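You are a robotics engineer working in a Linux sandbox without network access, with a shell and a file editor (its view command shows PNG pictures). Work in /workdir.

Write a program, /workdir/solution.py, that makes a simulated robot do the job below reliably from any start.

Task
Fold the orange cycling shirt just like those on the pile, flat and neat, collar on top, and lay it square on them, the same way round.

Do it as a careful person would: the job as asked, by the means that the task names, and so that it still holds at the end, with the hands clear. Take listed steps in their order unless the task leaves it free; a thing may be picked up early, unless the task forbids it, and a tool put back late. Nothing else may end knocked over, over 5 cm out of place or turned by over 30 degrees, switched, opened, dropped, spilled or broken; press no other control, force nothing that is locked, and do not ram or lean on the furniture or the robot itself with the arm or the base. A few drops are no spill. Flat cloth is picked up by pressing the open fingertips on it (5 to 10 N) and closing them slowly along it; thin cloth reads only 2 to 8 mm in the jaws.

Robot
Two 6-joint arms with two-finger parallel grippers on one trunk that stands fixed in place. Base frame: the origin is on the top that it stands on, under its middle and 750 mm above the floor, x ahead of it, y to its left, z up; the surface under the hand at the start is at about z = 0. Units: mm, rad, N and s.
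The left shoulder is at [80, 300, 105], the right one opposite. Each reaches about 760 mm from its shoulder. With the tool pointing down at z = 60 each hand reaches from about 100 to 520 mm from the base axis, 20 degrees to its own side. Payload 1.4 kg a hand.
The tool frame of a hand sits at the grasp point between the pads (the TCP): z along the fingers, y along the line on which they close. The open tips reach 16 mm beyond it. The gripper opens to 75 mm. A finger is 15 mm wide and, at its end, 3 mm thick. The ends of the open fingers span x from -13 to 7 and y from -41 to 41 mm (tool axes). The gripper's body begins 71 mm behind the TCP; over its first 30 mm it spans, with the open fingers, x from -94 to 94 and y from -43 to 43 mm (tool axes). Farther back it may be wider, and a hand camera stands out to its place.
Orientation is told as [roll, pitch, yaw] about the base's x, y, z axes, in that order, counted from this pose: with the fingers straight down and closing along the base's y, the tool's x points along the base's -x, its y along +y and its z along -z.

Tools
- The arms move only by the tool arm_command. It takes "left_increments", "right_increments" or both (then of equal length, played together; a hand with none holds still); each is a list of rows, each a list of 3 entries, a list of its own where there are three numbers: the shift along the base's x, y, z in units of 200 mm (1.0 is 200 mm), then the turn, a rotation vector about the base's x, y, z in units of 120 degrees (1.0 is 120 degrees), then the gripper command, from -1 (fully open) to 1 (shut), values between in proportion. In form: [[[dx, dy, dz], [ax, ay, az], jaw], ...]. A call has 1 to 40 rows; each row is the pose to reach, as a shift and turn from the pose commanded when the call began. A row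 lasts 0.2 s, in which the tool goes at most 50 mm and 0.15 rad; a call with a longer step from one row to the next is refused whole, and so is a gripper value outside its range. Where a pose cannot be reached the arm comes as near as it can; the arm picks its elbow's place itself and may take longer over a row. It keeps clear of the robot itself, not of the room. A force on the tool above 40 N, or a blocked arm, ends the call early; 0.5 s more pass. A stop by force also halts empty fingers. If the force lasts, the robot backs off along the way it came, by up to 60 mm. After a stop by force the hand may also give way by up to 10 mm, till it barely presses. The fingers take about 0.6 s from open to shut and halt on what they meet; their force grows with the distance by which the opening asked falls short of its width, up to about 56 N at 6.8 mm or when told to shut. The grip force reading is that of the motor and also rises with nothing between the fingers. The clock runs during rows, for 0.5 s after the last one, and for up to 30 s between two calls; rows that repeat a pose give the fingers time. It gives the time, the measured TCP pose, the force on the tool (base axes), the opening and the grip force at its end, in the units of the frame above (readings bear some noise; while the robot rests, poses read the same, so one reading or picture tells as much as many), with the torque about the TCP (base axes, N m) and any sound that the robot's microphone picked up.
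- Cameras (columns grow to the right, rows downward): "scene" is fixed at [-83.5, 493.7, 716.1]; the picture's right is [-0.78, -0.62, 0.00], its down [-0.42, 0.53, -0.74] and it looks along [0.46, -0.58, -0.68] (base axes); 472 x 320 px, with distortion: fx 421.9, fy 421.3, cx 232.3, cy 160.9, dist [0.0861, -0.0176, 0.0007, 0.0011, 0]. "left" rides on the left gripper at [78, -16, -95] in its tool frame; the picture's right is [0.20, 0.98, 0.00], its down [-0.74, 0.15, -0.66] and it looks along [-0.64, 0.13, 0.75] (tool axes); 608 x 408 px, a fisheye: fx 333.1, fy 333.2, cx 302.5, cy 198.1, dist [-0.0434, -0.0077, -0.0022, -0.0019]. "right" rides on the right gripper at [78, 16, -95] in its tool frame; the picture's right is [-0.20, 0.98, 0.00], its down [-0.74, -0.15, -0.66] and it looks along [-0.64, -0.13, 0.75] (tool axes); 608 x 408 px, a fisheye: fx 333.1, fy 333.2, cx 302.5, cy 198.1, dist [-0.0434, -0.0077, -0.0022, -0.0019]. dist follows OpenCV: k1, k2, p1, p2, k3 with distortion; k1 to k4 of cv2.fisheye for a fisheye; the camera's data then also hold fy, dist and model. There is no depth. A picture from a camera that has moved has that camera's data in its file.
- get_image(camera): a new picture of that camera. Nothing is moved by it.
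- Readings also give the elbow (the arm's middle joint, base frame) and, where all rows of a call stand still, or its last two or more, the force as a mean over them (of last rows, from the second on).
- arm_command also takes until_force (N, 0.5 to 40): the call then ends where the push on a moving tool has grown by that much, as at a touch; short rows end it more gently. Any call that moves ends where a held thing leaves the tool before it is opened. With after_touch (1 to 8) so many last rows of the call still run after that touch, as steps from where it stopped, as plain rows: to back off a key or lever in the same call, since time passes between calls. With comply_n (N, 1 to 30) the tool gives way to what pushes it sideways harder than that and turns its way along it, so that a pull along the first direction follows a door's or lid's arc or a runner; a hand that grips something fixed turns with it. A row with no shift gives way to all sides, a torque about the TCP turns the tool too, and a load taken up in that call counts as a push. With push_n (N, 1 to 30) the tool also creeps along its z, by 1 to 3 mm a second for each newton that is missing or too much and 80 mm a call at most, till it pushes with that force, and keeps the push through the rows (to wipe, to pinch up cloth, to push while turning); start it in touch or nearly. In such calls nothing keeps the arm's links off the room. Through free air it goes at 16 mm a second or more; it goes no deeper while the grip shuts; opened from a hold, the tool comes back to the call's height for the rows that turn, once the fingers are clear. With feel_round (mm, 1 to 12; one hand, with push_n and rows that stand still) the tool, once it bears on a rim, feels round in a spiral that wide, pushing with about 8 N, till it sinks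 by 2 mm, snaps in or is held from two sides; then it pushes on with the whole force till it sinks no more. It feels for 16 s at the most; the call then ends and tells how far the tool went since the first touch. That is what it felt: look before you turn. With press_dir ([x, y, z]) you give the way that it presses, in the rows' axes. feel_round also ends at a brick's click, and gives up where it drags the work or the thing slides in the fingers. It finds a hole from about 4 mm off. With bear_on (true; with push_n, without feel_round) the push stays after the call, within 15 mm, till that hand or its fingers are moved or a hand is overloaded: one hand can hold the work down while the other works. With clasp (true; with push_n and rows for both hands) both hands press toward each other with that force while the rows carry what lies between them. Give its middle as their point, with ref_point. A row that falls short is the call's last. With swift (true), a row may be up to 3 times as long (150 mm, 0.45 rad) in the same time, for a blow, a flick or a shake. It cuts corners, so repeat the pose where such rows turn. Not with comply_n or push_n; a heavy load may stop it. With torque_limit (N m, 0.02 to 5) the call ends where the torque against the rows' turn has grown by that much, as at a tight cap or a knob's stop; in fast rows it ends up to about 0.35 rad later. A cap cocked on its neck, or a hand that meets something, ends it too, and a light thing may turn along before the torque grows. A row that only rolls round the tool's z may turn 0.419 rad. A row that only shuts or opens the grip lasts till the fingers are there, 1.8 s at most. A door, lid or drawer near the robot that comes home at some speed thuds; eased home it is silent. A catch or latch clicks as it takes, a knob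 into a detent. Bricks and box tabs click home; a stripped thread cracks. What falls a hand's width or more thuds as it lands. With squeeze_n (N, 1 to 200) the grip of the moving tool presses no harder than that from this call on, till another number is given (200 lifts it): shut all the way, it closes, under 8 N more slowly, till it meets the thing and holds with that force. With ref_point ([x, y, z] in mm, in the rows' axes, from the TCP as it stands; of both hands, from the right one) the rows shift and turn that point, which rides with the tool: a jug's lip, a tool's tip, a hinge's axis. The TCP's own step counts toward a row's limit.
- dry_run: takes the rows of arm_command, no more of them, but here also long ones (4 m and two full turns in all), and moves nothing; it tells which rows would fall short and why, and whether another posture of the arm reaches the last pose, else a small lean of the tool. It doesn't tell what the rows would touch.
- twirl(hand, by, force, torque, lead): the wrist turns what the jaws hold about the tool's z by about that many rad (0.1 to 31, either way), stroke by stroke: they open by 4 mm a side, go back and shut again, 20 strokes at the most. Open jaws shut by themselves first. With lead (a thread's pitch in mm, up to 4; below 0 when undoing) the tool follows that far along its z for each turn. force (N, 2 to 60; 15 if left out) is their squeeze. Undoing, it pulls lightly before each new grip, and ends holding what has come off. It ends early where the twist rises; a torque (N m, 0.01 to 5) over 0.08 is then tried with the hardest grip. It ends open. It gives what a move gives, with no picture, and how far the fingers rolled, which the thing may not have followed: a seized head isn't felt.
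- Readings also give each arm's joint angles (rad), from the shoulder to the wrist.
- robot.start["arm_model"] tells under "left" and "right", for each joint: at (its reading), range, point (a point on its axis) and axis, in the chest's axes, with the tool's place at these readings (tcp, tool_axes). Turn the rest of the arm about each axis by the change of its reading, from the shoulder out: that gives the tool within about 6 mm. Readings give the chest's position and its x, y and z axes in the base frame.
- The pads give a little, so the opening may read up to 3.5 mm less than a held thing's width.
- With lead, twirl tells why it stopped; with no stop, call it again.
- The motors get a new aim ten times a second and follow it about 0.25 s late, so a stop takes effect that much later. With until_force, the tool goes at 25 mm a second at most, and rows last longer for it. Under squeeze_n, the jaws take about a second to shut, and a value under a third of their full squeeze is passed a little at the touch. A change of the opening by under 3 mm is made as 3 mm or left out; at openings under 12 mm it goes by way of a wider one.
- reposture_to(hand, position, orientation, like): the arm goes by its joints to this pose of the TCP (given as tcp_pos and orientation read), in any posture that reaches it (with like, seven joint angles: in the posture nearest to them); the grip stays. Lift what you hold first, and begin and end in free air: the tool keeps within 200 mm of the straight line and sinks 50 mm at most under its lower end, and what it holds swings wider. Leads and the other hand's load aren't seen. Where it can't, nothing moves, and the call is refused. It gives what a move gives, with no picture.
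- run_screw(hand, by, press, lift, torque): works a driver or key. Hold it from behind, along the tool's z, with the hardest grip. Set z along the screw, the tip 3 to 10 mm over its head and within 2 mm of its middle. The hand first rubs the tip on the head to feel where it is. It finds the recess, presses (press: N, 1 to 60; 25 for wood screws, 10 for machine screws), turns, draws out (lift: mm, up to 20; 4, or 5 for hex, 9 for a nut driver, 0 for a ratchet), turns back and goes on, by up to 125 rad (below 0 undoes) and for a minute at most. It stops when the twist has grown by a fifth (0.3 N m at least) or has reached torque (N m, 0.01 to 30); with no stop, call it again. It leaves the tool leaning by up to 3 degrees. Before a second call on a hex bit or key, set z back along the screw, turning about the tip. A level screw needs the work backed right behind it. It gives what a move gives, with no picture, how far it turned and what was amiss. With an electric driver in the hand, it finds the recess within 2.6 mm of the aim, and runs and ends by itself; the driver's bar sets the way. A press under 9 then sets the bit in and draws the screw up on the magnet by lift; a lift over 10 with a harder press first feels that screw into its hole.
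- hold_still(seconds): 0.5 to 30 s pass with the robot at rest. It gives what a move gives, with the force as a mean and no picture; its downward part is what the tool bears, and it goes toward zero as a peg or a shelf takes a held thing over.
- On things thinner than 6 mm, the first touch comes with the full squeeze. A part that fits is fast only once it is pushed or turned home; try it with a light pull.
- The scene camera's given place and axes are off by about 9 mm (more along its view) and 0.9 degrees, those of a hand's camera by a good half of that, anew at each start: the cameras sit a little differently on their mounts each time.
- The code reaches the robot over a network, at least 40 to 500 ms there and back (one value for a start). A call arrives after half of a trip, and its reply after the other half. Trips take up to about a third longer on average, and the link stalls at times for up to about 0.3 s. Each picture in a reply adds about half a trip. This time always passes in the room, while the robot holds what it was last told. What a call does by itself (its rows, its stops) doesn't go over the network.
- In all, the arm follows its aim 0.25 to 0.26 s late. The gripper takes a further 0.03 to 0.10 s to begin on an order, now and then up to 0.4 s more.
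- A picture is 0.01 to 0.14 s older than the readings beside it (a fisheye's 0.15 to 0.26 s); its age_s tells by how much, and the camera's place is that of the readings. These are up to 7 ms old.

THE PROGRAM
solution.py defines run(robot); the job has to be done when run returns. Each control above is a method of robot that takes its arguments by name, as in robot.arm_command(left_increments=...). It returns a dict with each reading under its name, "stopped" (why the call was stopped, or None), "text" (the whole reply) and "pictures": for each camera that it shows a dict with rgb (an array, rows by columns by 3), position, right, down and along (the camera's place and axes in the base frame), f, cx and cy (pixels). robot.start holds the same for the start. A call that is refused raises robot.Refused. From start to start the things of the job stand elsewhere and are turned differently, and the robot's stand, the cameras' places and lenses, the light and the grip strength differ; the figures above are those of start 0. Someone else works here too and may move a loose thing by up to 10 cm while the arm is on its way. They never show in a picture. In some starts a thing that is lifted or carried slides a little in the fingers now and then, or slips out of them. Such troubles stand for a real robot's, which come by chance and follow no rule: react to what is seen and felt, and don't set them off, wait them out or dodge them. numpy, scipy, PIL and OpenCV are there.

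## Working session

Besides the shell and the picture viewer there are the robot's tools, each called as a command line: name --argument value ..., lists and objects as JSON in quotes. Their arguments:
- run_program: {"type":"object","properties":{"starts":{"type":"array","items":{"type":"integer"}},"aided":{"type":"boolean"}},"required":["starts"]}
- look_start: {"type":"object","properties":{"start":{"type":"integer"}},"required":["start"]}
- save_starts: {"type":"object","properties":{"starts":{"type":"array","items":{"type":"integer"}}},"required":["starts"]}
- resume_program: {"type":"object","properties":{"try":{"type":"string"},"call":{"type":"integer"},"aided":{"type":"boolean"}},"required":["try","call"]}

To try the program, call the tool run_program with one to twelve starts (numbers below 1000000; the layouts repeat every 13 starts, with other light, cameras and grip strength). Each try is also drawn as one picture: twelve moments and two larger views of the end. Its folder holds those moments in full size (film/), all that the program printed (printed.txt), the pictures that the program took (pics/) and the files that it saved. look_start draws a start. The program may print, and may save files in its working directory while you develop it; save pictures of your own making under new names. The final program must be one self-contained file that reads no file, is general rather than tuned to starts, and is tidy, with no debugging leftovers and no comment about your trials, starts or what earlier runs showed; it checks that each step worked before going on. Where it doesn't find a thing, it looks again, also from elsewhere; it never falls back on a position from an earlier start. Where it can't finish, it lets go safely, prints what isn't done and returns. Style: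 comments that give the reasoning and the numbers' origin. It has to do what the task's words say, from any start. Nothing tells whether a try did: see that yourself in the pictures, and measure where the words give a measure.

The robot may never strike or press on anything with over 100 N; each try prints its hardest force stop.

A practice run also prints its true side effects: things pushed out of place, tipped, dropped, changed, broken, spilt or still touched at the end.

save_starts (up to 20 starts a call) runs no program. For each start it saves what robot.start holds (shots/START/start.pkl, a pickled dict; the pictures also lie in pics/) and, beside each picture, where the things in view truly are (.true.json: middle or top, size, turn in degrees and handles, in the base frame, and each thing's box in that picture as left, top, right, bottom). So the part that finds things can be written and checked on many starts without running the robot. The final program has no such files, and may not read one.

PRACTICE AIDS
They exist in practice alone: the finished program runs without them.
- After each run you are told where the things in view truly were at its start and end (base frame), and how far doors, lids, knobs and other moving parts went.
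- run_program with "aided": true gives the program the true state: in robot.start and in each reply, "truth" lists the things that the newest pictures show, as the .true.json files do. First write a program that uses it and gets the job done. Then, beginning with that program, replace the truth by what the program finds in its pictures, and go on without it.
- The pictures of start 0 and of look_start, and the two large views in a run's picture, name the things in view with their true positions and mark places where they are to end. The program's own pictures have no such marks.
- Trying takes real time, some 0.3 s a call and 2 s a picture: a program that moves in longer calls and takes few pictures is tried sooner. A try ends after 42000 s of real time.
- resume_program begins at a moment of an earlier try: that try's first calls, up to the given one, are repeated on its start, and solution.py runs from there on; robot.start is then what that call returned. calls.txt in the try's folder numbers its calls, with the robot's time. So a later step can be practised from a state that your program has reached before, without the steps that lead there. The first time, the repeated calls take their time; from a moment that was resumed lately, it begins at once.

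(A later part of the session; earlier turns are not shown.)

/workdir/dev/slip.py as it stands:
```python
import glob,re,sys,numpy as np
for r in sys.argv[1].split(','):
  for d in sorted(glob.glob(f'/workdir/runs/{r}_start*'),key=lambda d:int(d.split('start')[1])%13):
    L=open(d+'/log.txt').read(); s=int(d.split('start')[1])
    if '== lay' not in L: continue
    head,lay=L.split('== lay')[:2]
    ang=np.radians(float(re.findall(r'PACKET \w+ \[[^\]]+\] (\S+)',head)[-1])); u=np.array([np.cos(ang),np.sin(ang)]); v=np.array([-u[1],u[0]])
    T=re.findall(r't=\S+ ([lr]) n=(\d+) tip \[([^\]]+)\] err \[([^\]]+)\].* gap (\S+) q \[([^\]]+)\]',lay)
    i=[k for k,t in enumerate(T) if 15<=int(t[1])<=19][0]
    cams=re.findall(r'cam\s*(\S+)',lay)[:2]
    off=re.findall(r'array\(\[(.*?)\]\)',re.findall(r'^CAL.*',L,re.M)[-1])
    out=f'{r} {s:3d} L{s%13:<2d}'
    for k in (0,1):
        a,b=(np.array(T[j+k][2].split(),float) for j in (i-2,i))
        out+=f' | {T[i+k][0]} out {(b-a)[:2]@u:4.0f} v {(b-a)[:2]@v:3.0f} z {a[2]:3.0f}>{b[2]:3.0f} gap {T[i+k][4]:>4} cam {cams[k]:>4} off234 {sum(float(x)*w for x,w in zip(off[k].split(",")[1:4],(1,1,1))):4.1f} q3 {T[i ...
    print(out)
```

```bash
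cd /workdir; cat src/b_see.py src/c_pile.py
```

```text
# ---------------------------------------------------------------- seeing

def project(lens, rays):
    """Pixels of directions in a fisheye camera's own axes."""
    k = lens["dist"]
    r = np.hypot(rays[..., 0], rays[..., 1]) + 1e-9
    t = np.minimum(np.arctan2(r, rays[..., 2]), 1.45)
    scale = t * (1 + t**2 * (k[0] + t**2 * (k[1] + t**2 * (k[2] + t**2 * k[3])))) / r
    return np.stack([lens["cx"] + lens["f"] * rays[..., 0] * scale,
                     lens["cy"] + lens["fy"] * rays[..., 1] * scale], -1)


def unproject(lens, pixels):
    K = np.array([[lens["f"], 0, lens["cx"]], [0, lens["fy"], lens["cy"]], [0, 0, 1.0]])
    flat = cv2.fisheye.undistortPoints(pixels.reshape(-1, 1, 2).astype(float), K, np.array(lens["dist"], float))
    return np.c_[flat[:, 0], np.ones(len(pixels))]


def pick(image, pixels):
    """The image's values at these pixels, or at its rim for those beyond it."""
    column, row = np.moveaxis(pixels.round().astype(int), -1, 0)
    return image[row.clip(0, image.shape[0] - 1), column.clip(0, image.shape[1] - 1)]


@functools.lru_cache(None)
def free_field(hand, margin):
    """Where a hand camera's picture shows neither its rim nor the shut fingers. These ride with the
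    camera, so their outline is fixed; the left hand's is the mirror image of the right one's."""
    free = np.zeros((408, 608), np.uint8)
    cv2.circle(free, (302, 198), 330, 1, -1)
    fingers = np.array([(303, 148), (321, 148), (345, 205), (424, 300), (424, 315), (466, 315), (480, 408),
                        (165, 408), (170, 345), (218, 335), (222, 290), (285, 205)])
    cv2.fillPoly(free, [fingers if hand == "right" else fingers * [-1, 1] + [605, 0]], 0)
    return cv2.erode(free, np.ones((2 * margin + 1,) * 2), borderValue=0) > 0


def colours(rgb):
    """Hue in degrees, saturation and value from 0 to 1, after taking out the camera's colour cast
    (judged by the bright, pale pixels, which are mostly table)."""
    image = cv2.GaussianBlur(rgb.astype(np.float32), (0, 0), 0.8)
    pale = (image.min(2) > 0.75 * image.max(2)) & (image.min(2) > 120)
    if pale.sum() > 2000:
        white = np.median(image[pale], axis=0)
        image *= white.mean() / white
    return np.moveaxis(cv2.cvtColor(image / 255, cv2.COLOR_RGB2HSV), -1, 0)


def is_orange(rgb):
    """The hues reach from the red of its shaded folds to short of yellow."""
    hue, saturation, value = colours(rgb)
    return ((hue < 33) | (hue > 352)) & (saturation > 0.36) & (value > 0.25)


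def blobs(mask):
    """Outlines, in pixels, of the mask's sizeable patches, the largest first."""
    mask = cv2.morphologyEx(mask.astype(np.uint8), cv2.MORPH_OPEN, np.ones((3, 3)))
    found = cv2.findContours(mask, cv2.RETR_EXTERNAL, cv2.CHAIN_APPROX_NONE)[0]
    return [c[:, 0].astype(float) for c in sorted(found, key=cv2.contourArea, reverse=True)
            if cv2.contourArea(c) > 1500]


class View:
    """A hand camera's picture, with the means to lay it on a level plane."""

    def __init__(self, picture, arm):
        self.rgb, self.lens, self.arm = picture["rgb"], picture, arm
        self.read_place = np.array(picture["position"], float)
        self.read_axes = np.array([picture["right"], picture["down"], picture["along"]], float)
        _, tool, points, axes = arm.chain(arm.posture() - arm.offsets)
        # How the camera turns and shifts with the six joint offsets and the six of its mount.
        self.sway = np.block([[axes.T, tool, np.zeros((3, 3))],
                              [np.cross(axes, self.read_place - points).T, np.zeros((3, 3)), tool]])
        self.shut = arm.opening < 5

    def pose(self, error=None):
        """The camera's place and axes, set right by this turn and shift or else by the arm's calibration."""
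        if error is None:
            error = self.sway @ np.r_[self.arm.offsets, self.arm.mount]
        return self.read_place + error[3:], self.read_axes @ turn(error[:3]).T

    def on_plane(self, rays, z, error=None):
        place, axes = self.pose(error)
        d = rays @ axes
        return place[:2] + d[:, :2] * ((z - place[2]) / np.minimum(d[:, 2], -0.05))[:, None]

    def pixels(self, xy):
        """Where these places on the table are in the picture."""
        place, axes = self.pose()
        return project(self.lens, (np.insert(xy, 2, 0, axis=-1) - place) @ axes.T)

    def shows(self, xy):
        return pick(free_field(self.arm.hand, 6), self.pixels(xy))

    def edge(self, outline):
        """Rays to an outline, set to a fraction of a pixel, which of them are the thing's own edge
        (and not the picture's or a finger's), and which have the pale table beside them."""
        tangent = np.roll(outline, -3, 0) - np.roll(outline, 3, 0)
        across = tangent[:, ::-1] * [-1, 1] / (np.hypot(*tangent.T)[:, None] + 1e-9)
        probe = outline[:, None] + across[:, None] * np.arange(-4, 4.1, 0.5)[:, None]
        colour = np.stack([map_coordinates(self.rgb[..., i].astype(float), [probe[..., 1], probe[..., 0]],
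                                           order=1, mode="nearest") for i in range(3)], -1)
        # The edge lies where the colour has gone half the way from the inner to the outer one.
        inner, outer = colour[:, :2].mean(1), colour[:, -2:].mean(1)
        change = (outer - inner)[:, None]
        share = ((colour - inner[:, None]) * change).sum(-1) / ((change * change).sum(-1) + 1)
        rays = unproject(self.lens, outline + across * (4.25 - 0.5 * share.clip(0, 1).sum(1))[:, None].clip(-2, 2))
        if self.shut:
            own = pick(free_field(self.arm.hand, 4), outline)
        else:       # open fingers are known by being dark
            own = (outer.max(1) > 110) & (np.abs(outline - [303.5, 203.5]) < [298, 198]).all(1)
        near = np.linalg.norm(self.on_plane(rays, 0) - [300, 0], axis=1) < 800
        return rays, own, own & near & (outer.min(1) > 90) & (outer.min(1) > 0.7 * outer.max(1))

    def orange_edges(self):
        return [self.edge(outline) for outline in blobs(is_orange(self.rgb))[:6]]

    def shirt_edge(self):
        """`edge` for the orange patch that borders most on the table: wood in the room is orange too."""
        return max((e for e in self.orange_edges() if e[2].sum() > 60), key=lambda e: e[2].sum(), default=None)

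    def flat_outline(self):
        """Points on the flat shirt's edge."""
        edge = self.shirt_edge()
        return np.zeros((0, 2)) if edge is None else self.on_plane(edge[0][edge[1]], Shirt.THICKNESS)

    def edges_near(self, xy, radius, z):
        """Points near xy where orange cloth borders on the table; the fingers may part it into patches."""
        rays = np.vstack([np.zeros((0, 3))] + [rays[table] for rays, _, table in self.orange_edges()])
        points = self.on_plane(rays, z)
        return points[np.linalg.norm(points - xy, axis=1) < radius]


class Shirt:
    """A T-shirt's cut in its own frame, from the middle of the collar's back edge.

    The numbers are half the outline of this kind of shirt: collar, shoulder, cuff, armpit and hem
    corner. `stretch` fits them to the one on the table."""

    CUT = np.array([(0, 0), (-2, 23), (-8, 42), (-17, 53), (-5, 66), (28, 147), (62, 210), (94, 260),
                    (187, 203), (170, 165), (433, 165)], float)
    THICKNESS = 2.5

    def __init__(self, stretch=(1, 1)):
        self.half = self.CUT * stretch
        self.outline = np.vstack([self.half[::-1], self.half[1:] * [1, -1]])
        self.top, self.length, self.cuff = self.half[3, 0], self.half[-1, 0], self.half[7:9]


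def find_flat_shirt(points):
    """The frame that lays the cut best on these edge points, and their median misfit."""
    points = points[::max(1, len(points) // 120)]
    outline, middle, fits = Shirt().outline, (points.min(0) + points.max(0)) / 2, []
    for angle in np.arange(0, 2 * np.pi, np.pi / 8):
        fit = least_squares(lambda x: edge_distance(Frame(x[:2], x[2]).local(points), outline),
                            np.r_[middle - 200 * toward(angle), angle], loss="soft_l1", f_scale=8,
                            x_scale=[1, 1, 0.005], max_nfev=25)
        fits.append((fit.cost, Frame(fit.x[:2], wrap(fit.x[2])), np.median(np.abs(fit.fun))))
    return min(fits, key=lambda f: f[0])[1:]


def calibrate(views, frame):
    """Fits the shirt's place and size and both arms' errors so that all views of the flat shirt agree.

    Sets the arms' offsets and mounts; returns the shirt's frame, its cut and the worst view's misfit."""
    seen = [(view, view.shirt_edge()) for view in views]
    seen = [(view, edge[0][edge[2]][::4]) for view, edge in seen if edge is not None]
    # Expected sizes of the unknowns: the shirt's five, twelve for each arm (the joints' add up to the
    # stated 2 to 6 degrees at the hand) and six for each view, for the joints' play.
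    arm_spread = np.r_[np.radians([1, 1, 1.5, 1.5, 1.5, 2.5, 0.4, 0.4, 0.4]), 3, 3, 3]
    view_spread = np.r_[np.radians([0.3] * 3), 1.5, 1.5, 1.5]
    spread = np.r_[100, 100, 0.3, 0.01, 0.01, arm_spread, arm_spread, np.tile(view_spread, len(seen))]
    x = np.zeros(len(spread))

    def misfit(view, rays, y):
        points = frame.moved(y[:2], y[2]).local(view.on_plane(rays, Shirt.THICKNESS, y[5:]))
        return edge_distance(points, Shirt(1 + y[3:5]).outline)

    # Gauss-Newton steps that trust the edges ever more, down to about a pixel on the table.
    nudges = np.diag(np.r_[0.1, 0.1, [2e-4] * 6, 0.1, 0.1, 0.1])
    for noise in (12, 8, 6, 5, 4, 3, 3, 2, 2, 1.5, 1.5, 1.5):
        curvature, pull, errors = np.diag(spread**-2), x / spread**2, []
        for i, (view, rays) in enumerate(seen):
            mix = np.zeros((11, len(x)))
            mix[:5, :5] = np.eye(5)
            first = 5 + 12 * HANDS.index(view.arm.hand)
            mix[5:, first:first + 12] = view.sway
            mix[5:, 29 + 6 * i:35 + 6 * i] = np.eye(6)
            y = mix @ x
            error = misfit(view, rays, y)
            J = np.array([(misfit(view, rays, y + d) - error) / d.sum() for d in nudges]).T @ mix
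            # Points far worse than most of their view count for little.
            errors.append(np.median(np.abs(error)))
            trusted = max(noise, 2.5 * errors[-1])
            weight = 1 / (1 + (error / trusted)**2)**2 / max(noise, 0.3 * trusted)**2
            curvature += J.T @ (J * weight[:, None])
            pull += J.T @ (error * weight)
        x -= np.linalg.solve(curvature, pull)
    for view, _ in seen:
        first = 5 + 12 * HANDS.index(view.arm.hand)
        view.arm.offsets, view.arm.mount = x[first:first + 6], x[first + 6:first + 12]
    return frame.moved(x[:2], x[2]), Shirt(1 + x[3:5]), max(errors)


def follow(frame, marks, outline, view):
    """The frame moved so that those of its marks that the view shows lie on the outline."""
    tree = cKDTree(outline)

    def misfit(x):
        places = frame.moved(x[:2], x[2]).world(marks)
        # A hidden mark counts as a fair miss, so that it neither drags the frame nor is a refuge.
        return np.where(view.shows(places), tree.query(places)[0], 12)

    # Someone may have moved the shirt by up to 100 mm.
    guesses = sorted(itertools.product(range(-100, 101, 20), range(-100, 101, 20), (-0.15, 0, 0.15)),
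                     key=lambda x: np.minimum(misfit(x), 25).sum())
    fit = min((least_squares(misfit, x, loss="cauchy", f_scale=5, x_scale=[1, 1, 0.005], max_nfev=30)
               for x in [(0, 0, 0)] + guesses[:5]), key=lambda fit: fit.cost)
    return frame.moved(fit.x[:2], fit.x[2])


class Table:
    """A map, in cells of 10 mm, of where the views show the pale table or the flat shirt on it."""

    CELLS = np.stack(np.meshgrid(np.arange(0, 800, 10.0), np.arange(-800, 800, 10.0), indexing="ij"), -1)

    def __init__(self, views, pile):
        votes = np.zeros(self.CELLS.shape[:2])
        for view in views:
            eye, (_, saturation, value) = view.pose()[0], colours(view.rgb)
            bare = pick((saturation < 0.25) & (value > 0.45) | is_orange(view.rgb), view.pixels(self.CELLS))
            steep = np.linalg.norm(self.CELLS - eye[:2], axis=-1) < 1.5 * eye[2]
            votes += (view.shut & steep & view.shows(self.CELLS)) * np.where(bare, 1.1, -1)
        # The pile hides the table under and just behind it.
        free = np.pad((votes > 0) | (pile.distance(self.CELLS) < 25), 1).astype(np.uint8)
        free = cv2.morphologyEx(free, cv2.MORPH_CLOSE, np.ones((3, 3)))
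        self.margins = 10 * cv2.distanceTransform(free, cv2.DIST_L2, 3) - 5

    def margin(self, points):
        """How far each point lies from the table's edge or anything fixed on it."""
        return pick(self.margins, ((points - self.CELLS[0, 0]) / 10 + 1)[..., ::-1])


class Packet:
    """A folded shirt: its frame (from its middle, u from the collar to the fold), its size, and a
    height: for the pile that of its top, for the orange shirt that of what it lies on."""

    THICKNESS = 21.0    # of a folded shirt; the bulge of its edge lies half as high

    def __init__(self, frame, length, width, height=0.0):
        self.frame, self.length, self.width, self.height = frame, length, width, height

    def distance(self, points, frame=None):
        beyond = np.abs((frame or self.frame).local(points)) - [self.length / 2, self.width / 2]
        return np.linalg.norm(np.maximum(beyond, 0), axis=-1)


def side_lines(local):
    """Slope and offset of the left and right edges of a long patch, from the middle of its length."""
    u0, u1 = local[:, 0].min(), local[:, 0].max()
    middle = local[np.abs(local[:, 0] - (u0 + u1) / 2) < 0.33 * (u1 - u0)]
    centre = (middle[:, 1].min() + middle[:, 1].max()) / 2
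    return [np.polyfit(*middle[side * (middle[:, 1] - centre) > 0].T, 1) for side in (1, -1)]


def width_of(local):
    left, right = side_lines(local)
    return left[1] - right[1]


def square_up(points, frame):
    """The frame shifted sideways and turned to run midway between these points' two side edges."""
    for _ in range(2):
        left, right = side_lines(frame.local(points))
        frame = frame.moved([0, (left[1] + right[1]) / 2], np.arctan((left[0] + right[0]) / 2))
    return frame


def end_at(local, v, way):
    """How far along u an outline reaches at this v, forward (way 1) or backward (-1)."""
    half = local[way * (local[:, 0] - local[:, 0].mean()) >= 0]
    off = np.abs(half[:, 1] - v)
    return way * (way * half[off <= max(7, off.min()), 0]).max()


def fit_packet(points, height=0.0):
    """The packet whose outline these points are, and the depth of the collar's notch, which tells
    that end from the fold. The collar's two points stand 0.27 of the width off the middle."""
    centre, size, degrees = cv2.minAreaRect(points.astype(np.float32))
    frame = square_up(points, Frame(centre, np.radians(degrees + (90 if size[1] > size[0] else 0))))
    u, v = frame.local(points).T
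    width = width_of(frame.local(points))

    def notch(way):
        middle, wings = np.abs(v) < 0.08 * width, np.abs(np.abs(v) - 0.27 * width) < 0.1 * width
        if not middle.any() or not wings.any():
            return 0.0
        return np.mean([(way * u[wings & (s * v > 0)]).max(initial=0) for s in (1, -1)]) - (way * u[middle]).max()

    depths = notch(-1), notch(1)
    frame = frame.moved([(u.min() + u.max()) / 2, 0], 0 if depths[0] > depths[1] else np.pi)
    return Packet(frame, np.ptp(u), width, height), max(depths) - min(depths)


def refit_packet(points, expected):
    """The orange packet by its outline. Where the hem hides the collar's notch, it is taken to lie
    roughly as expected. Its ends leave out a stray corner and the bulge of the fold."""
    packet, notch = fit_packet(points)
    note("notch", float(notch), float(np.degrees(expected.frame.seen(packet.frame)[1])))
    frame = square_up(points, packet.frame if notch > 8 else expected.frame)
    near, far = np.percentile(frame.local(points)[:, 0], [1, 92])
    frame = frame.moved([(near + far) / 2, 0])
    return Packet(frame, far - near, width_of(frame.local(points)), expected.height)


def pile_edges(view):
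    """For each coloured patch, other than orange, that stands on the table: rays to the top shirt's
    own edge, going by the patch's chief colour, and the share of that edge which is in sight."""
    hue, saturation, value = colours(view.rgb)
    coloured = (saturation > 0.3) & (value > 0.15) & ~is_orange(view.rgb)
    for outline in blobs(coloured)[:8]:
        if view.edge(outline)[2].mean() < 0.3:
            continue
        patch = cv2.fillPoly(np.zeros(hue.shape, np.uint8), [outline.astype(np.int32)], 1).astype(bool) & coloured
        chief = np.argmax(np.histogram(hue[patch], 24, (0, 360))[0]) * 15 + 7.5
        for top in blobs(patch & (np.abs(wrap(np.radians(hue - chief))) < 0.7))[:1]:
            rays, own, _ = view.edge(top)
            yield rays[own], own.mean()


def see_pile(view, height):
    """The pile, if it is so high and this view shows the whole edge of a folded shirt with its collar."""
    for rays, whole in pile_edges(view):
        if whole > 0.97 and len(rays) > 50:
            points = view.on_plane(rays, height - Packet.THICKNESS / 2)
            size = cv2.minAreaRect(points.astype(np.float32))[1]
            if min(size) > 120 and max(size) < 330:
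                pile, notch = fit_packet(points, height)
                if notch > 6:
                    return pile
    return None


def pile_height(views, piles, shirt):
    """The pile's true height, in whole shirts, from how long it looks at the height taken for it:
    a folded shirt's outline is half as long as the flat one's, less 5 mm for the turn."""
    heights, bulge = [], Packet.THICKNESS / 2
    for view, pile in zip(views, piles):
        eye = view.pose()[0][2] + bulge
        heights.append(eye - (eye - pile.height) * ((shirt.length - shirt.top) / 2 - 5) / pile.length)
    note("height", np.array(heights))
    return Packet.THICKNESS * max(2, round(np.mean(heights) / Packet.THICKNESS))
```

```bash
cd /workdir; cat dev/hooks.py; echo ------; cat dev/lab.py; echo ------; cat dev/mklab.py; echo -----; cat lab.sh; ls dev
```

```text
# ======================= development only =======================
import warnings; warnings.simplefilter('ignore')
import time as _time, pickle as _pickle, traceback as _tb
_S = dict(n=0, t0=_time.time(), views=[], job=None)
def _log(*a):
    with open('log.txt', 'a') as f: print(*a, file=f)
def _top(view, frame, z, ur, vr, res=1.0):
    U, V = np.meshgrid(np.arange(*ur, res), np.arange(*vr, res), indexing='ij')
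    xy = frame.world(np.stack([U, V], -1)); c, A = view.pose()
    uv = project(view.lens, (np.dstack([xy, np.full(U.shape, z)]) - c) @ A.T).astype(np.float32)
    im = cv2.remap(np.ascontiguousarray(view.rgb[:, :, ::-1]), uv[..., 0], uv[..., 1], cv2.INTER_CUBIC)
    for u in range(-200, 600, 50):
        for v in range(-300, 301, 50):
            cv2.circle(im, (int((v - vr[0]) / res), int((u - ur[0]) / res)), 1, (255, 0, 0) if u and v else (0, 160, 0), -1)
    return im
def _save(im, tag):
    _S['n'] += 1; cv2.imwrite(f"v{_S['n']:02d}_{tag}.jpg", im, [1, 93])
def _keep(tag, view, frame):
    _S['views'].append(dict(tag=tag, hand=view.arm.hand, lens=view.lens, pose=view.pose(), shut=view.shut, origin=frame.origin, angle=frame.angle))
    _pickle.dump(_S['views'], open('views.pkl', 'wb'))
_S['moves'] = []
def _detail(w):
    A, B = w
    for qa, qb in zip(w[A], w[B]):
        (pa, Ta), (pb, Tb) = A.tip(qa), B.tip(qb); v = unit(pa - pb); g0 = Goal(np.zeros(3), 0, np.zeros(3))
        sa, sb = A.misfit(qa, g0, 0)[1], B.misfit(qb, g0, 0)[1]
        g = np.linalg.norm(sa[:, None] - sb, axis=-1) - A.RADII[:, None] - A.RADII
        d = lambda T: '%3.0f/%3.0f cam%4.1f' % (np.degrees(np.arcsin(T[:, 2] @ v)), np.degrees(np.arcsin(T[:2, 2] @ -normal(v))), T[:, 0] @ v)
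        _log('  PLANDETAIL', np.round(pa), np.round(pb), 'sep %.0f gap %.0f' % (np.linalg.norm(pa - pb), g.min()), np.unravel_index(g.argmin(), g.shape)[0], np.unravel_index(g.argmin(), g.shape)[1], d(Ta), d(Tb), np.round(qa, 1), np.round(qb, 1))
    return True
def note(what, *a):
    r = np.round; job = _S['job']
    if what in ('hover', 'shut', 'pinched', 'apex', 'laid'):
        if what == 'pinched': _log('GAP', job.stage, *[x.read('finger_gap') for x in a])
        if what in SNAP.get(job.stage, ()):
            for arm in a:
                v = arm.picture(); _keep(what, v, job.frame); _save(v.rgb[:, :, ::-1], job.stage + '_' + what + arm.hand[0])
            if what in ('apex', 'laid') and job.stage in SCENE: _save(job.robot.get_image(camera='scene')['pictures']['scene']['rgb'][:, :, ::-1], job.stage + '_' + what + 'S')
    elif what == 'moved':
        arm, rows, aim, o = a; tip, tool = arm.tip(); err = arm.read_pose()[0] - aim[0]; R = arm.reading
        _S['moves'].append(dict(hand=arm.hand, aim=aim, q=arm.posture() - arm.offsets, F=arm.read('wrist_force'), T=arm.read('wrist_torque'), o=o, text=R.get('text'), n=len(rows)))
        _pickle.dump(_S['moves'], open('moves.pkl', 'wb'))
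        _log(f" t={R['time']:.1f} {arm.hand[0]} n={len(rows)} tip {r(tip)} err {r(err)} lean {np.degrees(np.arccos(-tool[2,2])):.0f} hd {np.degrees(bearing(tool[:,1])):.0f} F {arm.read('wrist_force')} gap {arm.read('finger_gap')} q {r(arm.posture(),1)}", 'sw' if o else '', R['stopped'] or '', 'SHORT '+R['text'].split('arm can:')[1].split(chr(10))[0][:110] if 'arm can:' in R.get('text','') else '')
        if R['stopped'] and 'held thing' not in R['stopped']: print('stop', job.stage, R['stopped'][15:70])
    elif what == 'plan' and len(a[0]) == 2: _detail(a[0]); _log('PLAN lr', round(a[1], 1))
    elif what == 'plan':
        _log('PLAN', ''.join(x.hand[0] for x in a[0]), round(a[1], 1))
        for arm, way in a[0].items():
            for q in way: tip, T = arm.tip(q); _log('  PLANDETAIL', r(tip), 'reach %.0f lean %.0f hd %.0f' % (arm.reach(tip[:2]), np.degrees(np.arccos(-T[2, 2])), np.degrees(bearing(T[:, 1]))), r(q, 2))
    elif what == 'trouble': _log(_tb.format_exc())
    elif what == 'calibrated': _log('CAL', r(job.frame.origin), r(np.degrees(job.frame.angle), 1), r(job.shirt.half[-1]), r(a[1], 2), [r(np.degrees(x.offsets), 1) for x in job.arms]); _variant(job.frame.origin)
    elif what == 'pile': p = job.pile; _log('PILE', r(p.frame.origin), r(np.degrees(p.frame.angle), 1), r(p.length), r(p.width), p.height); a[1:] and _keep(what, a[1], p.frame)
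    elif what == 'table': _save(np.clip(job.table.margins*1.5+(job.table.margins>0)*60,0,255).astype(np.uint8)[::-1,::-1].repeat(2,0).repeat(2,1), 'table')
    elif what == 'watch':
        _log('WATCH', a[1].arm.hand, r(job.frame.origin), r(np.degrees(job.frame.angle), 1)); _keep(what, a[1], job.frame)
        _save(_top(a[1], job.frame, 6, (-50, 470), (-190, 190)), 'top')
    elif what == 'packet':
        p = job.packet; _log('PACKET', a[1].arm.hand, r(p.frame.origin), r(np.degrees(p.frame.angle), 1), r(p.length), r(p.width)); _keep(what, a[1], p.frame)
        if not p.height: _save(_top(a[1], p.frame, 12, (-160, 160), (-150, 150), .7), 'pack')
        else: _save(_top(a[1], job.pile.frame, 52, (-160, 160), (-150, 150), .7), 'final')
    elif what == 'final':
        _keep(what, a[1], job.pile.frame); _save(_top(a[1], job.pile.frame, 55, (-160, 160), (-150, 150), .7), 'final')
    else: _log(what.upper(), *[r(x, 2) if isinstance(x, (np.ndarray, float)) else x for x in a])
def _staged(name):
    fn = getattr(Job, name)
    def g(self, *a, **k):
        self.stage = name; _log('==', name); out = fn(self, *a, **k)
        if out is False: _log('FAILED', name)
        return out
    setattr(Job, name, g)
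for _n in ('survey', 'fold_sleeve', 'slide', 'fold_in_half', 'lay', 'push_pile'): _staged(_n)
_init = Job.__init__
def _init2(self, robot): _init(self, robot); _S['job'] = self
Job.__init__ = _init2
def _variant(neck):
    key = int(np.argmin(np.linalg.norm(np.array(NECKS) - neck[:2], axis=1)))
    globals().update(VARIANTS.get(key, {})); _log('VARIANT', key, VARIANTS.get(key))
_run = run
def run(robot):
    try: _run(robot)
    except Exception: _log(_tb.format_exc()); print(_tb.format_exc()[-120:])
    _log('real', round(_time.time() - _S['t0']))
------

import base64 as _b, zlib as _z
class _Proxy:
    def __init__(s, robot, start): s._r, s.start = robot, start
    def __getattr__(s, k): return getattr(s._r, k)
def _scene(tag):
    _save(_S['job'].robot.get_image(camera='scene')['pictures']['scene']['rgb'][:, :, ::-1], tag + 'S')
_carry = carry
def carry(ways, length, first, last=None, swift=False):
    cuts = [first] + [c for c in CUTS if first < c < (last or 99)] + [last]
    for a, b in zip(cuts, cuts[1:]):
        if not _carry(ways, length, a, b, swift): return False
        if CUTS: _scene(f'c{b}')
    return True
def run(robot):
    try:
        st = _pickle.loads(_z.decompress(_b.b64decode(STATE)))
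        job = Job(_Proxy(robot, st['start'])); job.stage = 'lab'; now = robot.hold_still(seconds=0.5)
        p, k = st['pile'], st['packet']
        job.pile = Packet(Frame(p[:2], np.radians(p[2])), *p[3:]); job.packet = Packet(Frame(k[:2], np.radians(k[2])), *k[3:])
        _log('PILE', np.round(job.pile.frame.origin), p[2], *p[3:])
        for arm in job.arms:
            arm.__dict__.update(st['arms'][arm.hand], reading=now, pile=job.pile)
            if arm.hand == st['last']: job.last = arm
        job.check_packet()
        if job.lay():
            job.watch_packet(); job.overhang(); _scene('end')
    except Exception: _log(_tb.format_exc()); print(_tb.format_exc()[-300:])
    _log('real', round(_time.time() - _S['t0']))
------
"""usage: mklab.py run_folder start : writes dev/state.py with the job's state just before the first lay"""
import pickle,re,sys,types,base64,zlib
exec(open('/workdir/dev/meas.py').read().split("if __name__")[0])
d='/workdir/runs/'+sys.argv[1]; start=pickle.load(open(f'/workdir/shots/{sys.argv[2]}/start.pkl','rb'))
L=open(d+'/log.txt').read(); head=L[:L.index('== lay')]
moves=pickle.load(open(d+'/moves.pkl','rb'))[:len(re.findall(r'^ t=',head,re.M))]; vs=pickle.load(open(d+'/views.pkl','rb'))
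offs=[np.radians([float(x) for x in m.split(',')]) for m in re.findall(r'array\(\[(.*?)\]\)',re.findall(r'^CAL.*',L,re.M)[-1])]
start={k:v for k,v in start.items() if k!='truth'}; start['pictures']={h:{k:v for k,v in p.items() if k!='rgb'} for h,p in start['pictures'].items()}
robot=types.SimpleNamespace(start=start); st={}
for hand,off in zip(HANDS,offs):
    arm=Arm(robot,hand); A=[];b=[]
    for v in vs:
        if v['hand']!=hand: continue
        P=np.array(v['lens']['position']); AX=np.array([v['lens'][k] for k in('right','down','along')])
        cam=lambda m:(lambda p,T:p+T@arm.camera)(*arm.chain(m['q'])[:2])
        m=min((m for m in moves if m['hand']==hand),key=lambda m:np.linalg.norm(cam(m)-P))
        if np.linalg.norm(cam(m)-P)>3: continue
        _,tool,points,axes=arm.chain(m['q']); S=np.block([[axes.T,tool,np.zeros((3,3))],[np.cross(axes,P-points).T,np.zeros((3,3)),tool]])
        e=np.r_[turn_vector((AX.T@v['pose'][1]).T),v['pose'][0]-P]; W=np.r_[[300]*3,1,1,1][:,None]
        A.append(S[:,6:]*W); b.append((e-S[:,:6]@off)*W[:,0])
    mount,res=np.linalg.lstsq(np.vstack(A),np.concatenate(b),rcond=None)[:2]; print(hand,len(A),mount.round(3),res)
    last=[m for m in moves if m['hand']==hand][-1]
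    gap=float(re.findall(r'^ t=\S+ %s .* gap (\S+)'%hand[0],head,re.M)[-1])
    st[hand]=dict(offsets=off,mount=mount,aim=last['aim'],opening=gap)
pile=[float(x) for x in re.findall(r'PILE \[\s*(\S+)\s+(\S+?)\s*\] (\S+) (\S+) (\S+) (\S+)',head)[-1]]
pk=re.findall(r'PACKET (\w+) \[\s*(\S+)\s+(\S+?)\s*\] (\S+) (\S+) (\S+)',head)[-1]
t=float(re.findall(r'^ t=(\S+)',head,re.M)[-1])
call=[l for l in open(d+'/calls.txt') if 'get_image' in l and float(l.split()[1])>=t-.05][0]; print(call,pile,pk)
blob=base64.b64encode(zlib.compress(pickle.dumps(dict(start=start,arms=st,pile=pile,packet=[float(x) for x in pk[1:]],last=pk[0])))).decode()
open(f'/workdir/dev/state{sys.argv[2]}.py','w').write(f'STATE={blob!r}\n')
-----
# usage: lab.sh start 'python overrides' 'sed script'
cat src/a_base.py src/b_see.py src/c_pile.py src/d_job.py dev/hooks.py dev/var.py dev/state$1.py dev/lab.py | sed -e "${3:-}" > solution.py
echo "CUTS=()" >> solution.py; echo "$2" >> solution.py; python3 -m py_compile solution.py
c1.py
c2.py
c3.py
cal.py
cal2.py
cal3.py
caldata.pkl
cloth.py
clr.py
clr2.py
clr3.py
clrfit.py
clrfit2.py
crop.py
e1.py
e2.py
e3.py
e4.py
e5.py
e6.py
fake.py
finals.py
firstfinal.py
fk.sh
flare.py
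front.py
gaps.py
hang.py
hooks.py
lab.py
labplan.py
lib.py
m.png
m0.png
m023.png
m030.png
m1.png
m2.png
m3.png
ma.png
map.py
map2.py
map3.py
mast.py
mast2.py
mb.png
meas.py
mklab.py
mont.py
pushes.py
reach.py
recal.py
recal_all.py
search.py
show.py
side.py
skew.py
slip.py
state67.py
state70.py
state75.py
strips.py
summ.py
swing.py
t.py
tbare.py
tcal.py
tfollow.py
tpile.py
var.py
viz.py
x11.py
```

```bash
cd /workdir; python3 dev/slip.py 2>&1 | tail -60; awk '/== lay/{c++} c==1' runs/031_start101/log.txt | cut -c1-220 | head -60
```

```text
Traceback (most recent call last):
  File "/workdir/dev/slip.py", line 2, in <module>
    for r in sys.argv[1].split(','):
             ~~~~~~~~^^^
IndexError: list index out of range
== lay
  PLANDETAIL [291. -89.   2.] [ 323. -209.    2.] sep 124 gap 35 9 14 -22/  7 cam 0.9  19/  7 cam 0.9 [ 1.1  0.5  1.6  0.6  1.6 -0.3] [-0.   0.1  2.3  0.7  1.2  1.3]
  PLANDETAIL [294. -86.  57.] [ 327. -210.   57.] sep 128 gap 52 9 14 -25/  4 cam 0.9  24/  7 cam 0.9 [ 1.   0.4  1.5  0.7  1.5 -0.3] [-0.1  0.1  2.1  1.   1.1  1.2]
  PLANDETAIL [314. -81. 155.] [ 346. -205.  155.] sep 128 gap 92 9 14 -32/  5 cam 0.8  30/ 12 cam 0.9 [ 1.   0.3  1.3  0.9  1.5 -0.3] [-0.1  0.1  1.8  1.3  1.   1.1]
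  PLANDETAIL [348. -72. 266.] [ 380. -196.  266.] sep 128 gap 118 17 17 -41/ 12 cam 0.8  36/ 22 cam 0.8 [ 0.9  0.3  1.   1.1  1.5 -0.5] [-0.2  0.1  1.3  1.5  0.8  1.1]
  PLANDETAIL [271. -26. 266.] [ 326. -142.  266.] sep 128 gap 118 17 17 -36/  0 cam 0.8  36/ 22 cam 0.8 [ 1.   0.1  1.1  1.2  1.5 -0.2] [0.  0.  1.5 1.5 0.8 1.1]
  PLANDETAIL [194.  19. 266.] [270. -84. 266.] sep 128 gap 118 17 17 -35/ -4 cam 0.8  37/ 20 cam 0.8 [ 1.1 -0.1  1.4  1.3  1.6  0.2] [ 0.3 -0.   1.5  1.5  0.8  1.1]
  PLANDETAIL [120.  61. 266.] [214. -25. 266.] sep 128 gap 118 17 17 -35/ -9 cam 0.8  38/ 16 cam 0.8 [ 1.4 -0.4  1.6  1.4  1.8  0.6] [0.6 0.  1.5 1.5 0.9 1.2]
  PLANDETAIL [120.  61. 153.] [214. -25. 153.] sep 128 gap 118 17 17 -34/  2 cam 0.8  37/ -1 cam 0.8 [ 1.6 -0.4  2.   1.1  2.   0.7] [0.6 0.2 1.6 1.5 0.9 1.3]
  PLANDETAIL [179. 125. 155.] [273.  38. 155.] sep 128 gap 118 17 17 -34/ 15 cam 0.8  35/  7 cam 0.8 [ 1.4 -0.5  2.1  1.2  2.1  0.5] [0.7 0.4 1.4 1.3 0.9 1.4]
  PLANDETAIL [208. 155. 149.] [301.  68. 149.] sep 128 gap 104 11 14 -27/ 25 cam 0.9  33/  9 cam 0.8 [ 1.2 -0.4  2.1  1.2  2.2  0.5] [0.7 0.5 1.2 1.3 1.  1.4]
  PLANDETAIL [238. 187. 129.] [331. 100. 129.] sep 127 gap 71 9 14 -18/ 29 cam 0.9  30/ 11 cam 0.9 [ 1.  -0.4  2.1  1.2  2.1  0.3] [0.7 0.7 1.  1.3 1.  1.5]
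  PLANDETAIL [261. 210. 103.] [353. 122. 103.] sep 127 gap 46 9 14 -13/ 22 cam 1.0  27/ 10 cam 0.9 [ 0.8 -0.3  2.2  1.   1.9 -0.1] [0.7 0.9 0.8 1.3 1.1 1.5]
  PLANDETAIL [276. 227.  76.] [368. 139.  76.] sep 128 gap 45 9 14 -13/ 25 cam 1.0  23/ 11 cam 0.9 [ 0.7 -0.3  2.3  0.9  2.  -0.2] [0.8 0.9 0.7 1.3 1.2 1.6]
  PLANDETAIL [285. 237.  54.] [377. 148.  54.] sep 128 gap 44 9 14 -14/ 26 cam 1.0  22/ 12 cam 0.9 [ 0.6 -0.3  2.4  0.7  2.  -0.3] [0.8 1.  0.7 1.2 1.2 1.6]
PLAN lr 20.1
 t=199.4 r n=4 tip [ 328. -214.  113.] err [ 5. -5.  2.] lean 22 hd 13 F [ 2.7 -0.2  0. ] gap 43.5 q [-0.1 -0.   2.   1.2  1.2  1.3] sw  
 t=201.6 l n=7 tip [297. -93. 119.] err [ 6. -4.  6.] lean 29 hd 15 F [-1.4  2.3 -2.2] gap 44.0 q [ 1.1  0.4  1.4  0.9  1.6 -0.3] sw  
 t=202.8 l n=2 tip [294. -93.  65.] err [ 3. -3.  8.] lean 26 hd 14 F [ 0.8 -1.9  0.6] gap 44.0 q [ 1.1  0.4  1.5  0.8  1.6 -0.3]   
 t=202.8 r n=2 tip [ 327. -212.   63.] err [ 4. -3.  6.] lean 21 hd 13 F [ 1.8 -0.1  1. ] gap 43.5 q [-0.1  0.   2.1  1.   1.2  1.3]   
INPLACE left 81 [4.53 4.58] 1.67
INPLACE right 93 [-1.24 -5.83] 0.87
 t=205.1 l n=1 tip [294. -81.  41.] err [ 1. -1.  6.] lean 24 hd 15 F [-1.9  2.6 -0.7] gap 44.0 q [ 1.   0.4  1.6  0.7  1.6 -0.3]   
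 t=205.1 r n=1 tip [ 322. -214.   41.] err [ 4. -2.  7.] lean 21 hd 13 F [-0.1  1.9  2. ] gap 43.5 q [-0.1  0.   2.2  0.9  1.2  1.3]   
 t=207.2 l n=5 tip [293. -83.   9.] err [-0. -1.  6.] lean 23 hd 15 F [ 0.4 -0.1  1. ] gap 44.0 q [ 1.1  0.5  1.6  0.6  1.6 -0.3]   
 t=207.2 r n=5 tip [ 323. -213.   11.] err [ 5. -1. 10.] lean 21 hd 13 F [-0.2 -0.2  3.9] gap 43.5 q [-0.1  0.1  2.2  0.8  1.2  1.3]   
 t=211.5 l n=17 tip [276. -78.  -2.] err [  4. -27.  24.] lean 21 hd 14 F [ 0.  -1.4  9.2] gap 0.0 q [ 1.1  0.5  1.7  0.6  1.5 -0.3]   
 t=211.5 r n=17 tip [ 324. -215.   11.] err [17. 13. 23.] lean 19 hd 14 F [-0.3  0.   7.2] gap 5.4 q [-0.   0.1  2.2  0.8  1.2  1.3]   
 t=213.2 l n=4 tip [284. -78.   4.] err [ -9.   3. -10.] lean 22 hd 14 F [ 0.7 -0.6  0.5] gap 0.0 q [ 1.1  0.5  1.7  0.6  1.6 -0.3]   
 t=213.2 r n=4 tip [ 321. -213.   17.] err [ 5. -0.  4.] lean 21 hd 14 F [ 1.1 -0.3 -0.5] gap 5.4 q [-0.1  0.1  2.2  0.8  1.2  1.3]   
 t=220.0 l n=4 tip [287. -80.  20.] err [-6.  1. -7.] lean 23 hd 14 F [-0.3 -0.4 -2.2] gap 44.0 q [ 1.1  0.5  1.6  0.6  1.6 -0.3]   
 t=220.0 r n=4 tip [ 316. -213.   28.] err [-1. -1. -0.] lean 21 hd 14 F [-2.1  0.8 -1.9] gap 44.4 q [-0.1  0.   2.2  0.9  1.2  1.3]   
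 t=221.8 l n=4 tip [286. -67. 113.] err [-4. -3. -7.] lean 29 hd 15 F [ 0.5  0.4 -1.3] gap 44.0 q [ 1.1  0.3  1.6  0.8  1.6 -0.3]   
 t=221.8 r n=4 tip [ 320. -230.  121.] err [ 0. -1.  1.] lean 23 hd 13 F [ 1.7 -0.3  0.3] gap 44.4 q [-0.1 -0.1  2.   1.1  1.2  1.2]   
FAILED lay
 t=223.7 r n=5 tip [ 352. -361.  223.] err [1. 1. 4.] lean 25 hd 78 F [-0.1  1.5  1.1] gap 44.4 q [-0.2 -0.1  1.5  1.3  1.6  0. ] sw  
 t=226.3 l n=9 tip [348. 146. 449.] err [-2. -2. -4.] lean 56 hd -166 F [-1.  -0.7 -3. ] gap 0.0 q [ 0.2 -0.2  1.   1.4  1.3  1.9] sw  
PILE [275. 135.] 47.7 225.0 180.0 42.0
LAYSTRAIN [60.03]
 t=229.0 l n=6 tip [319. 438. 219.] err [-2. -4. -0.] lean 26 hd 119 F [0.9 0.5 1.5] gap 0.0 q [-0.5 -0.1  1.5  1.3  1.6  0. ] sw  
 t=231.0 r n=6 tip [ 471. -169.  368.] err [-1. -2.  4.] lean 42 hd -16 F [-2.3 -1.5 -3.2] gap 0.0 q [0.1 0.3 0.8 1.4 1.3 1.9] sw  
NOTCH 14.46 0.64
PACKET right [ 402. -131.] 193.2 230.0 169.0
```

save_starts --starts '[101]'

```text
shots/101: start.pkl, pics/000_scene.true.json, pics/000_right.true.json, pics/000_left.true.json
```

```bash
cd /workdir; cat dev/finals.py; python3 dev/finals.py 031 89,90,91,92,93,94,95,96,97,98,99 0.8 4 0; python3 dev/meas.py 031 | tail -30
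```

```text
exec(open('/workdir/dev/viz.py').read())
# usage: finals.py run starts scale cols indices(comma)
ims=[]; r=sys.argv[1]
for s in sys.argv[2].split(','):
    fs=sorted(glob.glob(f'/workdir/runs/{r}_start{s}/v*final.jpg'))
    for idx in map(int,sys.argv[5].split(',')):
        if idx>=len(fs) or not fs: im=np.zeros((458,429,3),np.uint8)
        else:
            im=cv2.imread(fs[idx])
            c=lambda u,v:(int((v+150)/.7),int((u+160)/.7))
            cv2.rectangle(im,c(-114.5,-94.5),c(114.5,94.5),(0,255,0),1)
        ims.append(lab(cv2.resize(im,None,fx=float(sys.argv[3]),fy=float(sys.argv[3]),interpolation=cv2.INTER_AREA),f'{s}:{idx}'))
m=tile(ims,int(sys.argv[4])); cv2.imwrite('/workdir/dev/m.png',m); print(m.shape)
(1104, 1380, 3)
tart101 - substring not found
s89 L [-88 -87 -86 -87 -88 -88] R [90 95 98 92 85 82] box u -109 126 v -88 98 size 186 x 234 fill 0.88 ==survey
s90 L [-91 -91 -89 -87 -86 -86] R [ 92 100  93  86  75  72] box u -122 118 v -92 100 size 191 x 240 fill 0.84 ==survey
s91 L [-99 -95 -92 -86 -86 -81] R [94 91 85 83 81 79] box u -134 106 v -100 94 size 193 x 237 fill 0.86 ==survey
s92 L [-92 -91 -88 -82 -80 -79] R [90 91 90 88 89 90] box u -129 123 v -92 92 size 182 x 249 fill 0.89 ==survey
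s93 L [-81 -98 -92 -85 -78 -81] R [ 99 101  98  94  93  91] box u -125 111 v -98 101 size 199 x 235 fill 0.86 ==survey
s94 L [-96 -96 -94 -90 -90 -88] R [96 94 90 85 78 77] box u -122 109 v -97 96 size 193 x 230 fill 0.87 ==survey
s95 L [-91 -91 -86 -83 -82 -82] R [90 96 93 82 73 69] box u -128 111 v -91 98 size 190 x 238 fill 0.84 ==survey
s96 L [ -97 -100  -96  -88  -85  -84] R [85 93 89 82 80 81] box u -120 119 v -100 94 size 194 x 234 fill 0.84 ==survey
s97 L [-90 -93 -91 -86 -85 -85] R [ 89  95 103  92  84  81] box u -116 129 v -93 104 size 198 x 242 fill 0.84 ==survey
s98 L [-100  -99  -96  -90  -85  -84] R [95 94 91 87 85 84] box u -122 109 v -101 95 size 196 x 229 fill 0.88 ==survey
s99 L [-92 -91 -88 -83 -85 -83] R [88 89 88 86 86 80] box u -122 106 v -92 90 size 182 x 228 fill 0.89 ==survey
```

View /workdir/dev/m.png

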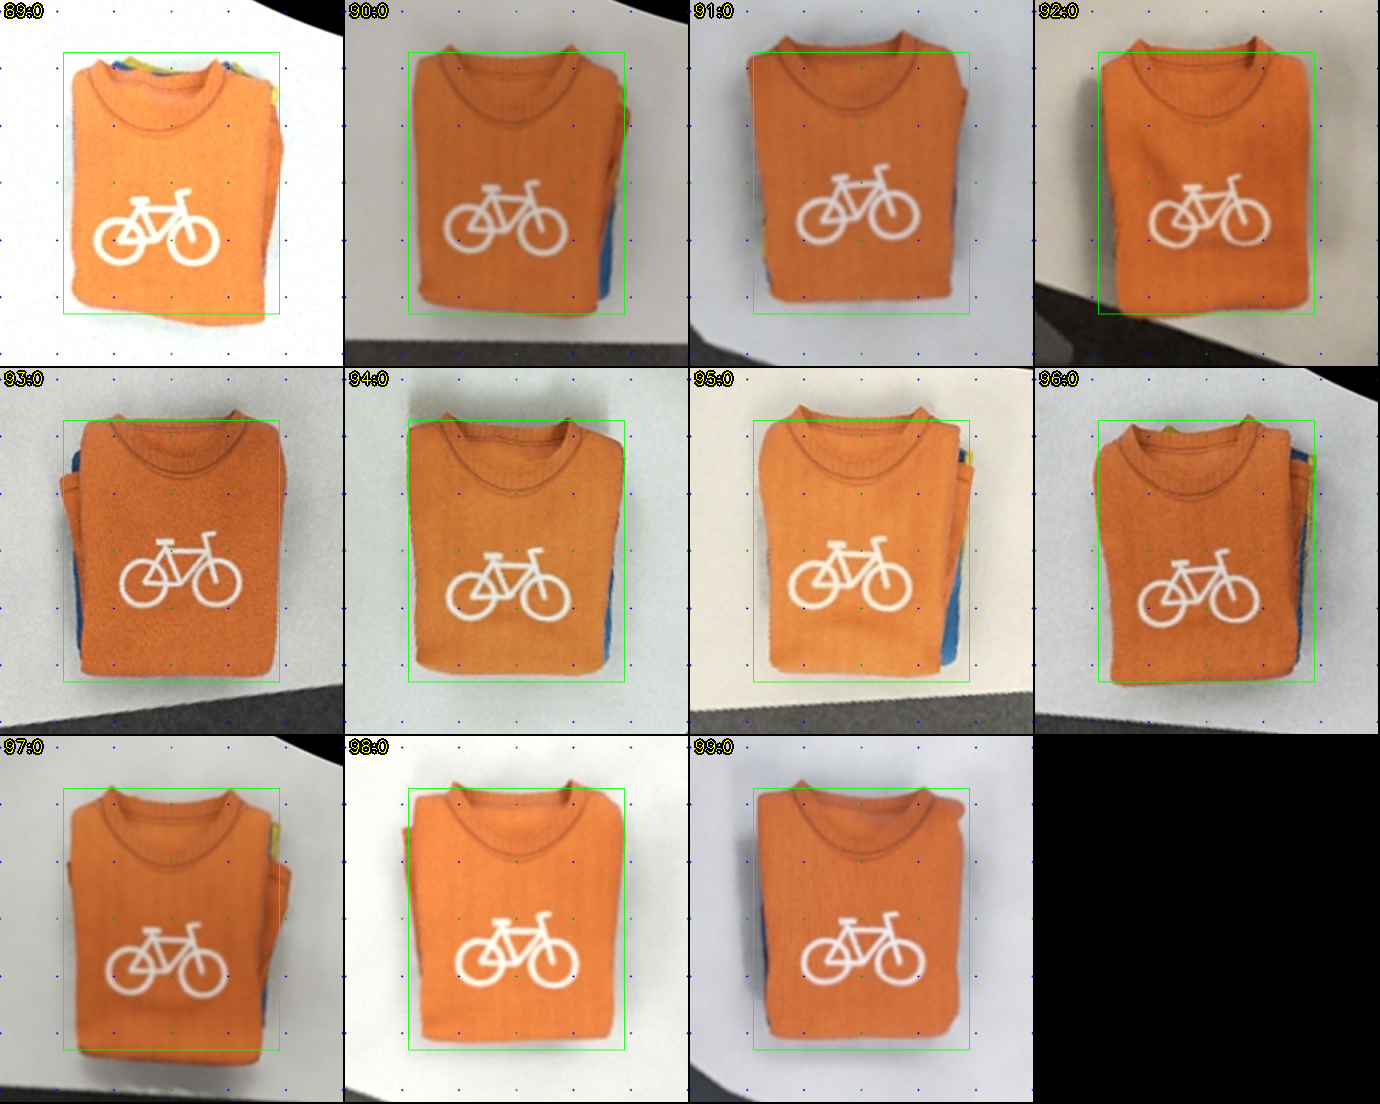

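```bash
cd /workdir; python3 dev/finals.py 023 64,65,66,67,68,69,70,71,72,73,74,75 0.7 4 0; cp dev/m.png dev/m023.png; python3 dev/finals.py 030 76,77,78,79,80,81,82,83,84,86,87,88 0.7 4 0; cp dev/m.png dev/m030.png
```

```text
(969, 1208, 3)
(969, 1208, 3)
```

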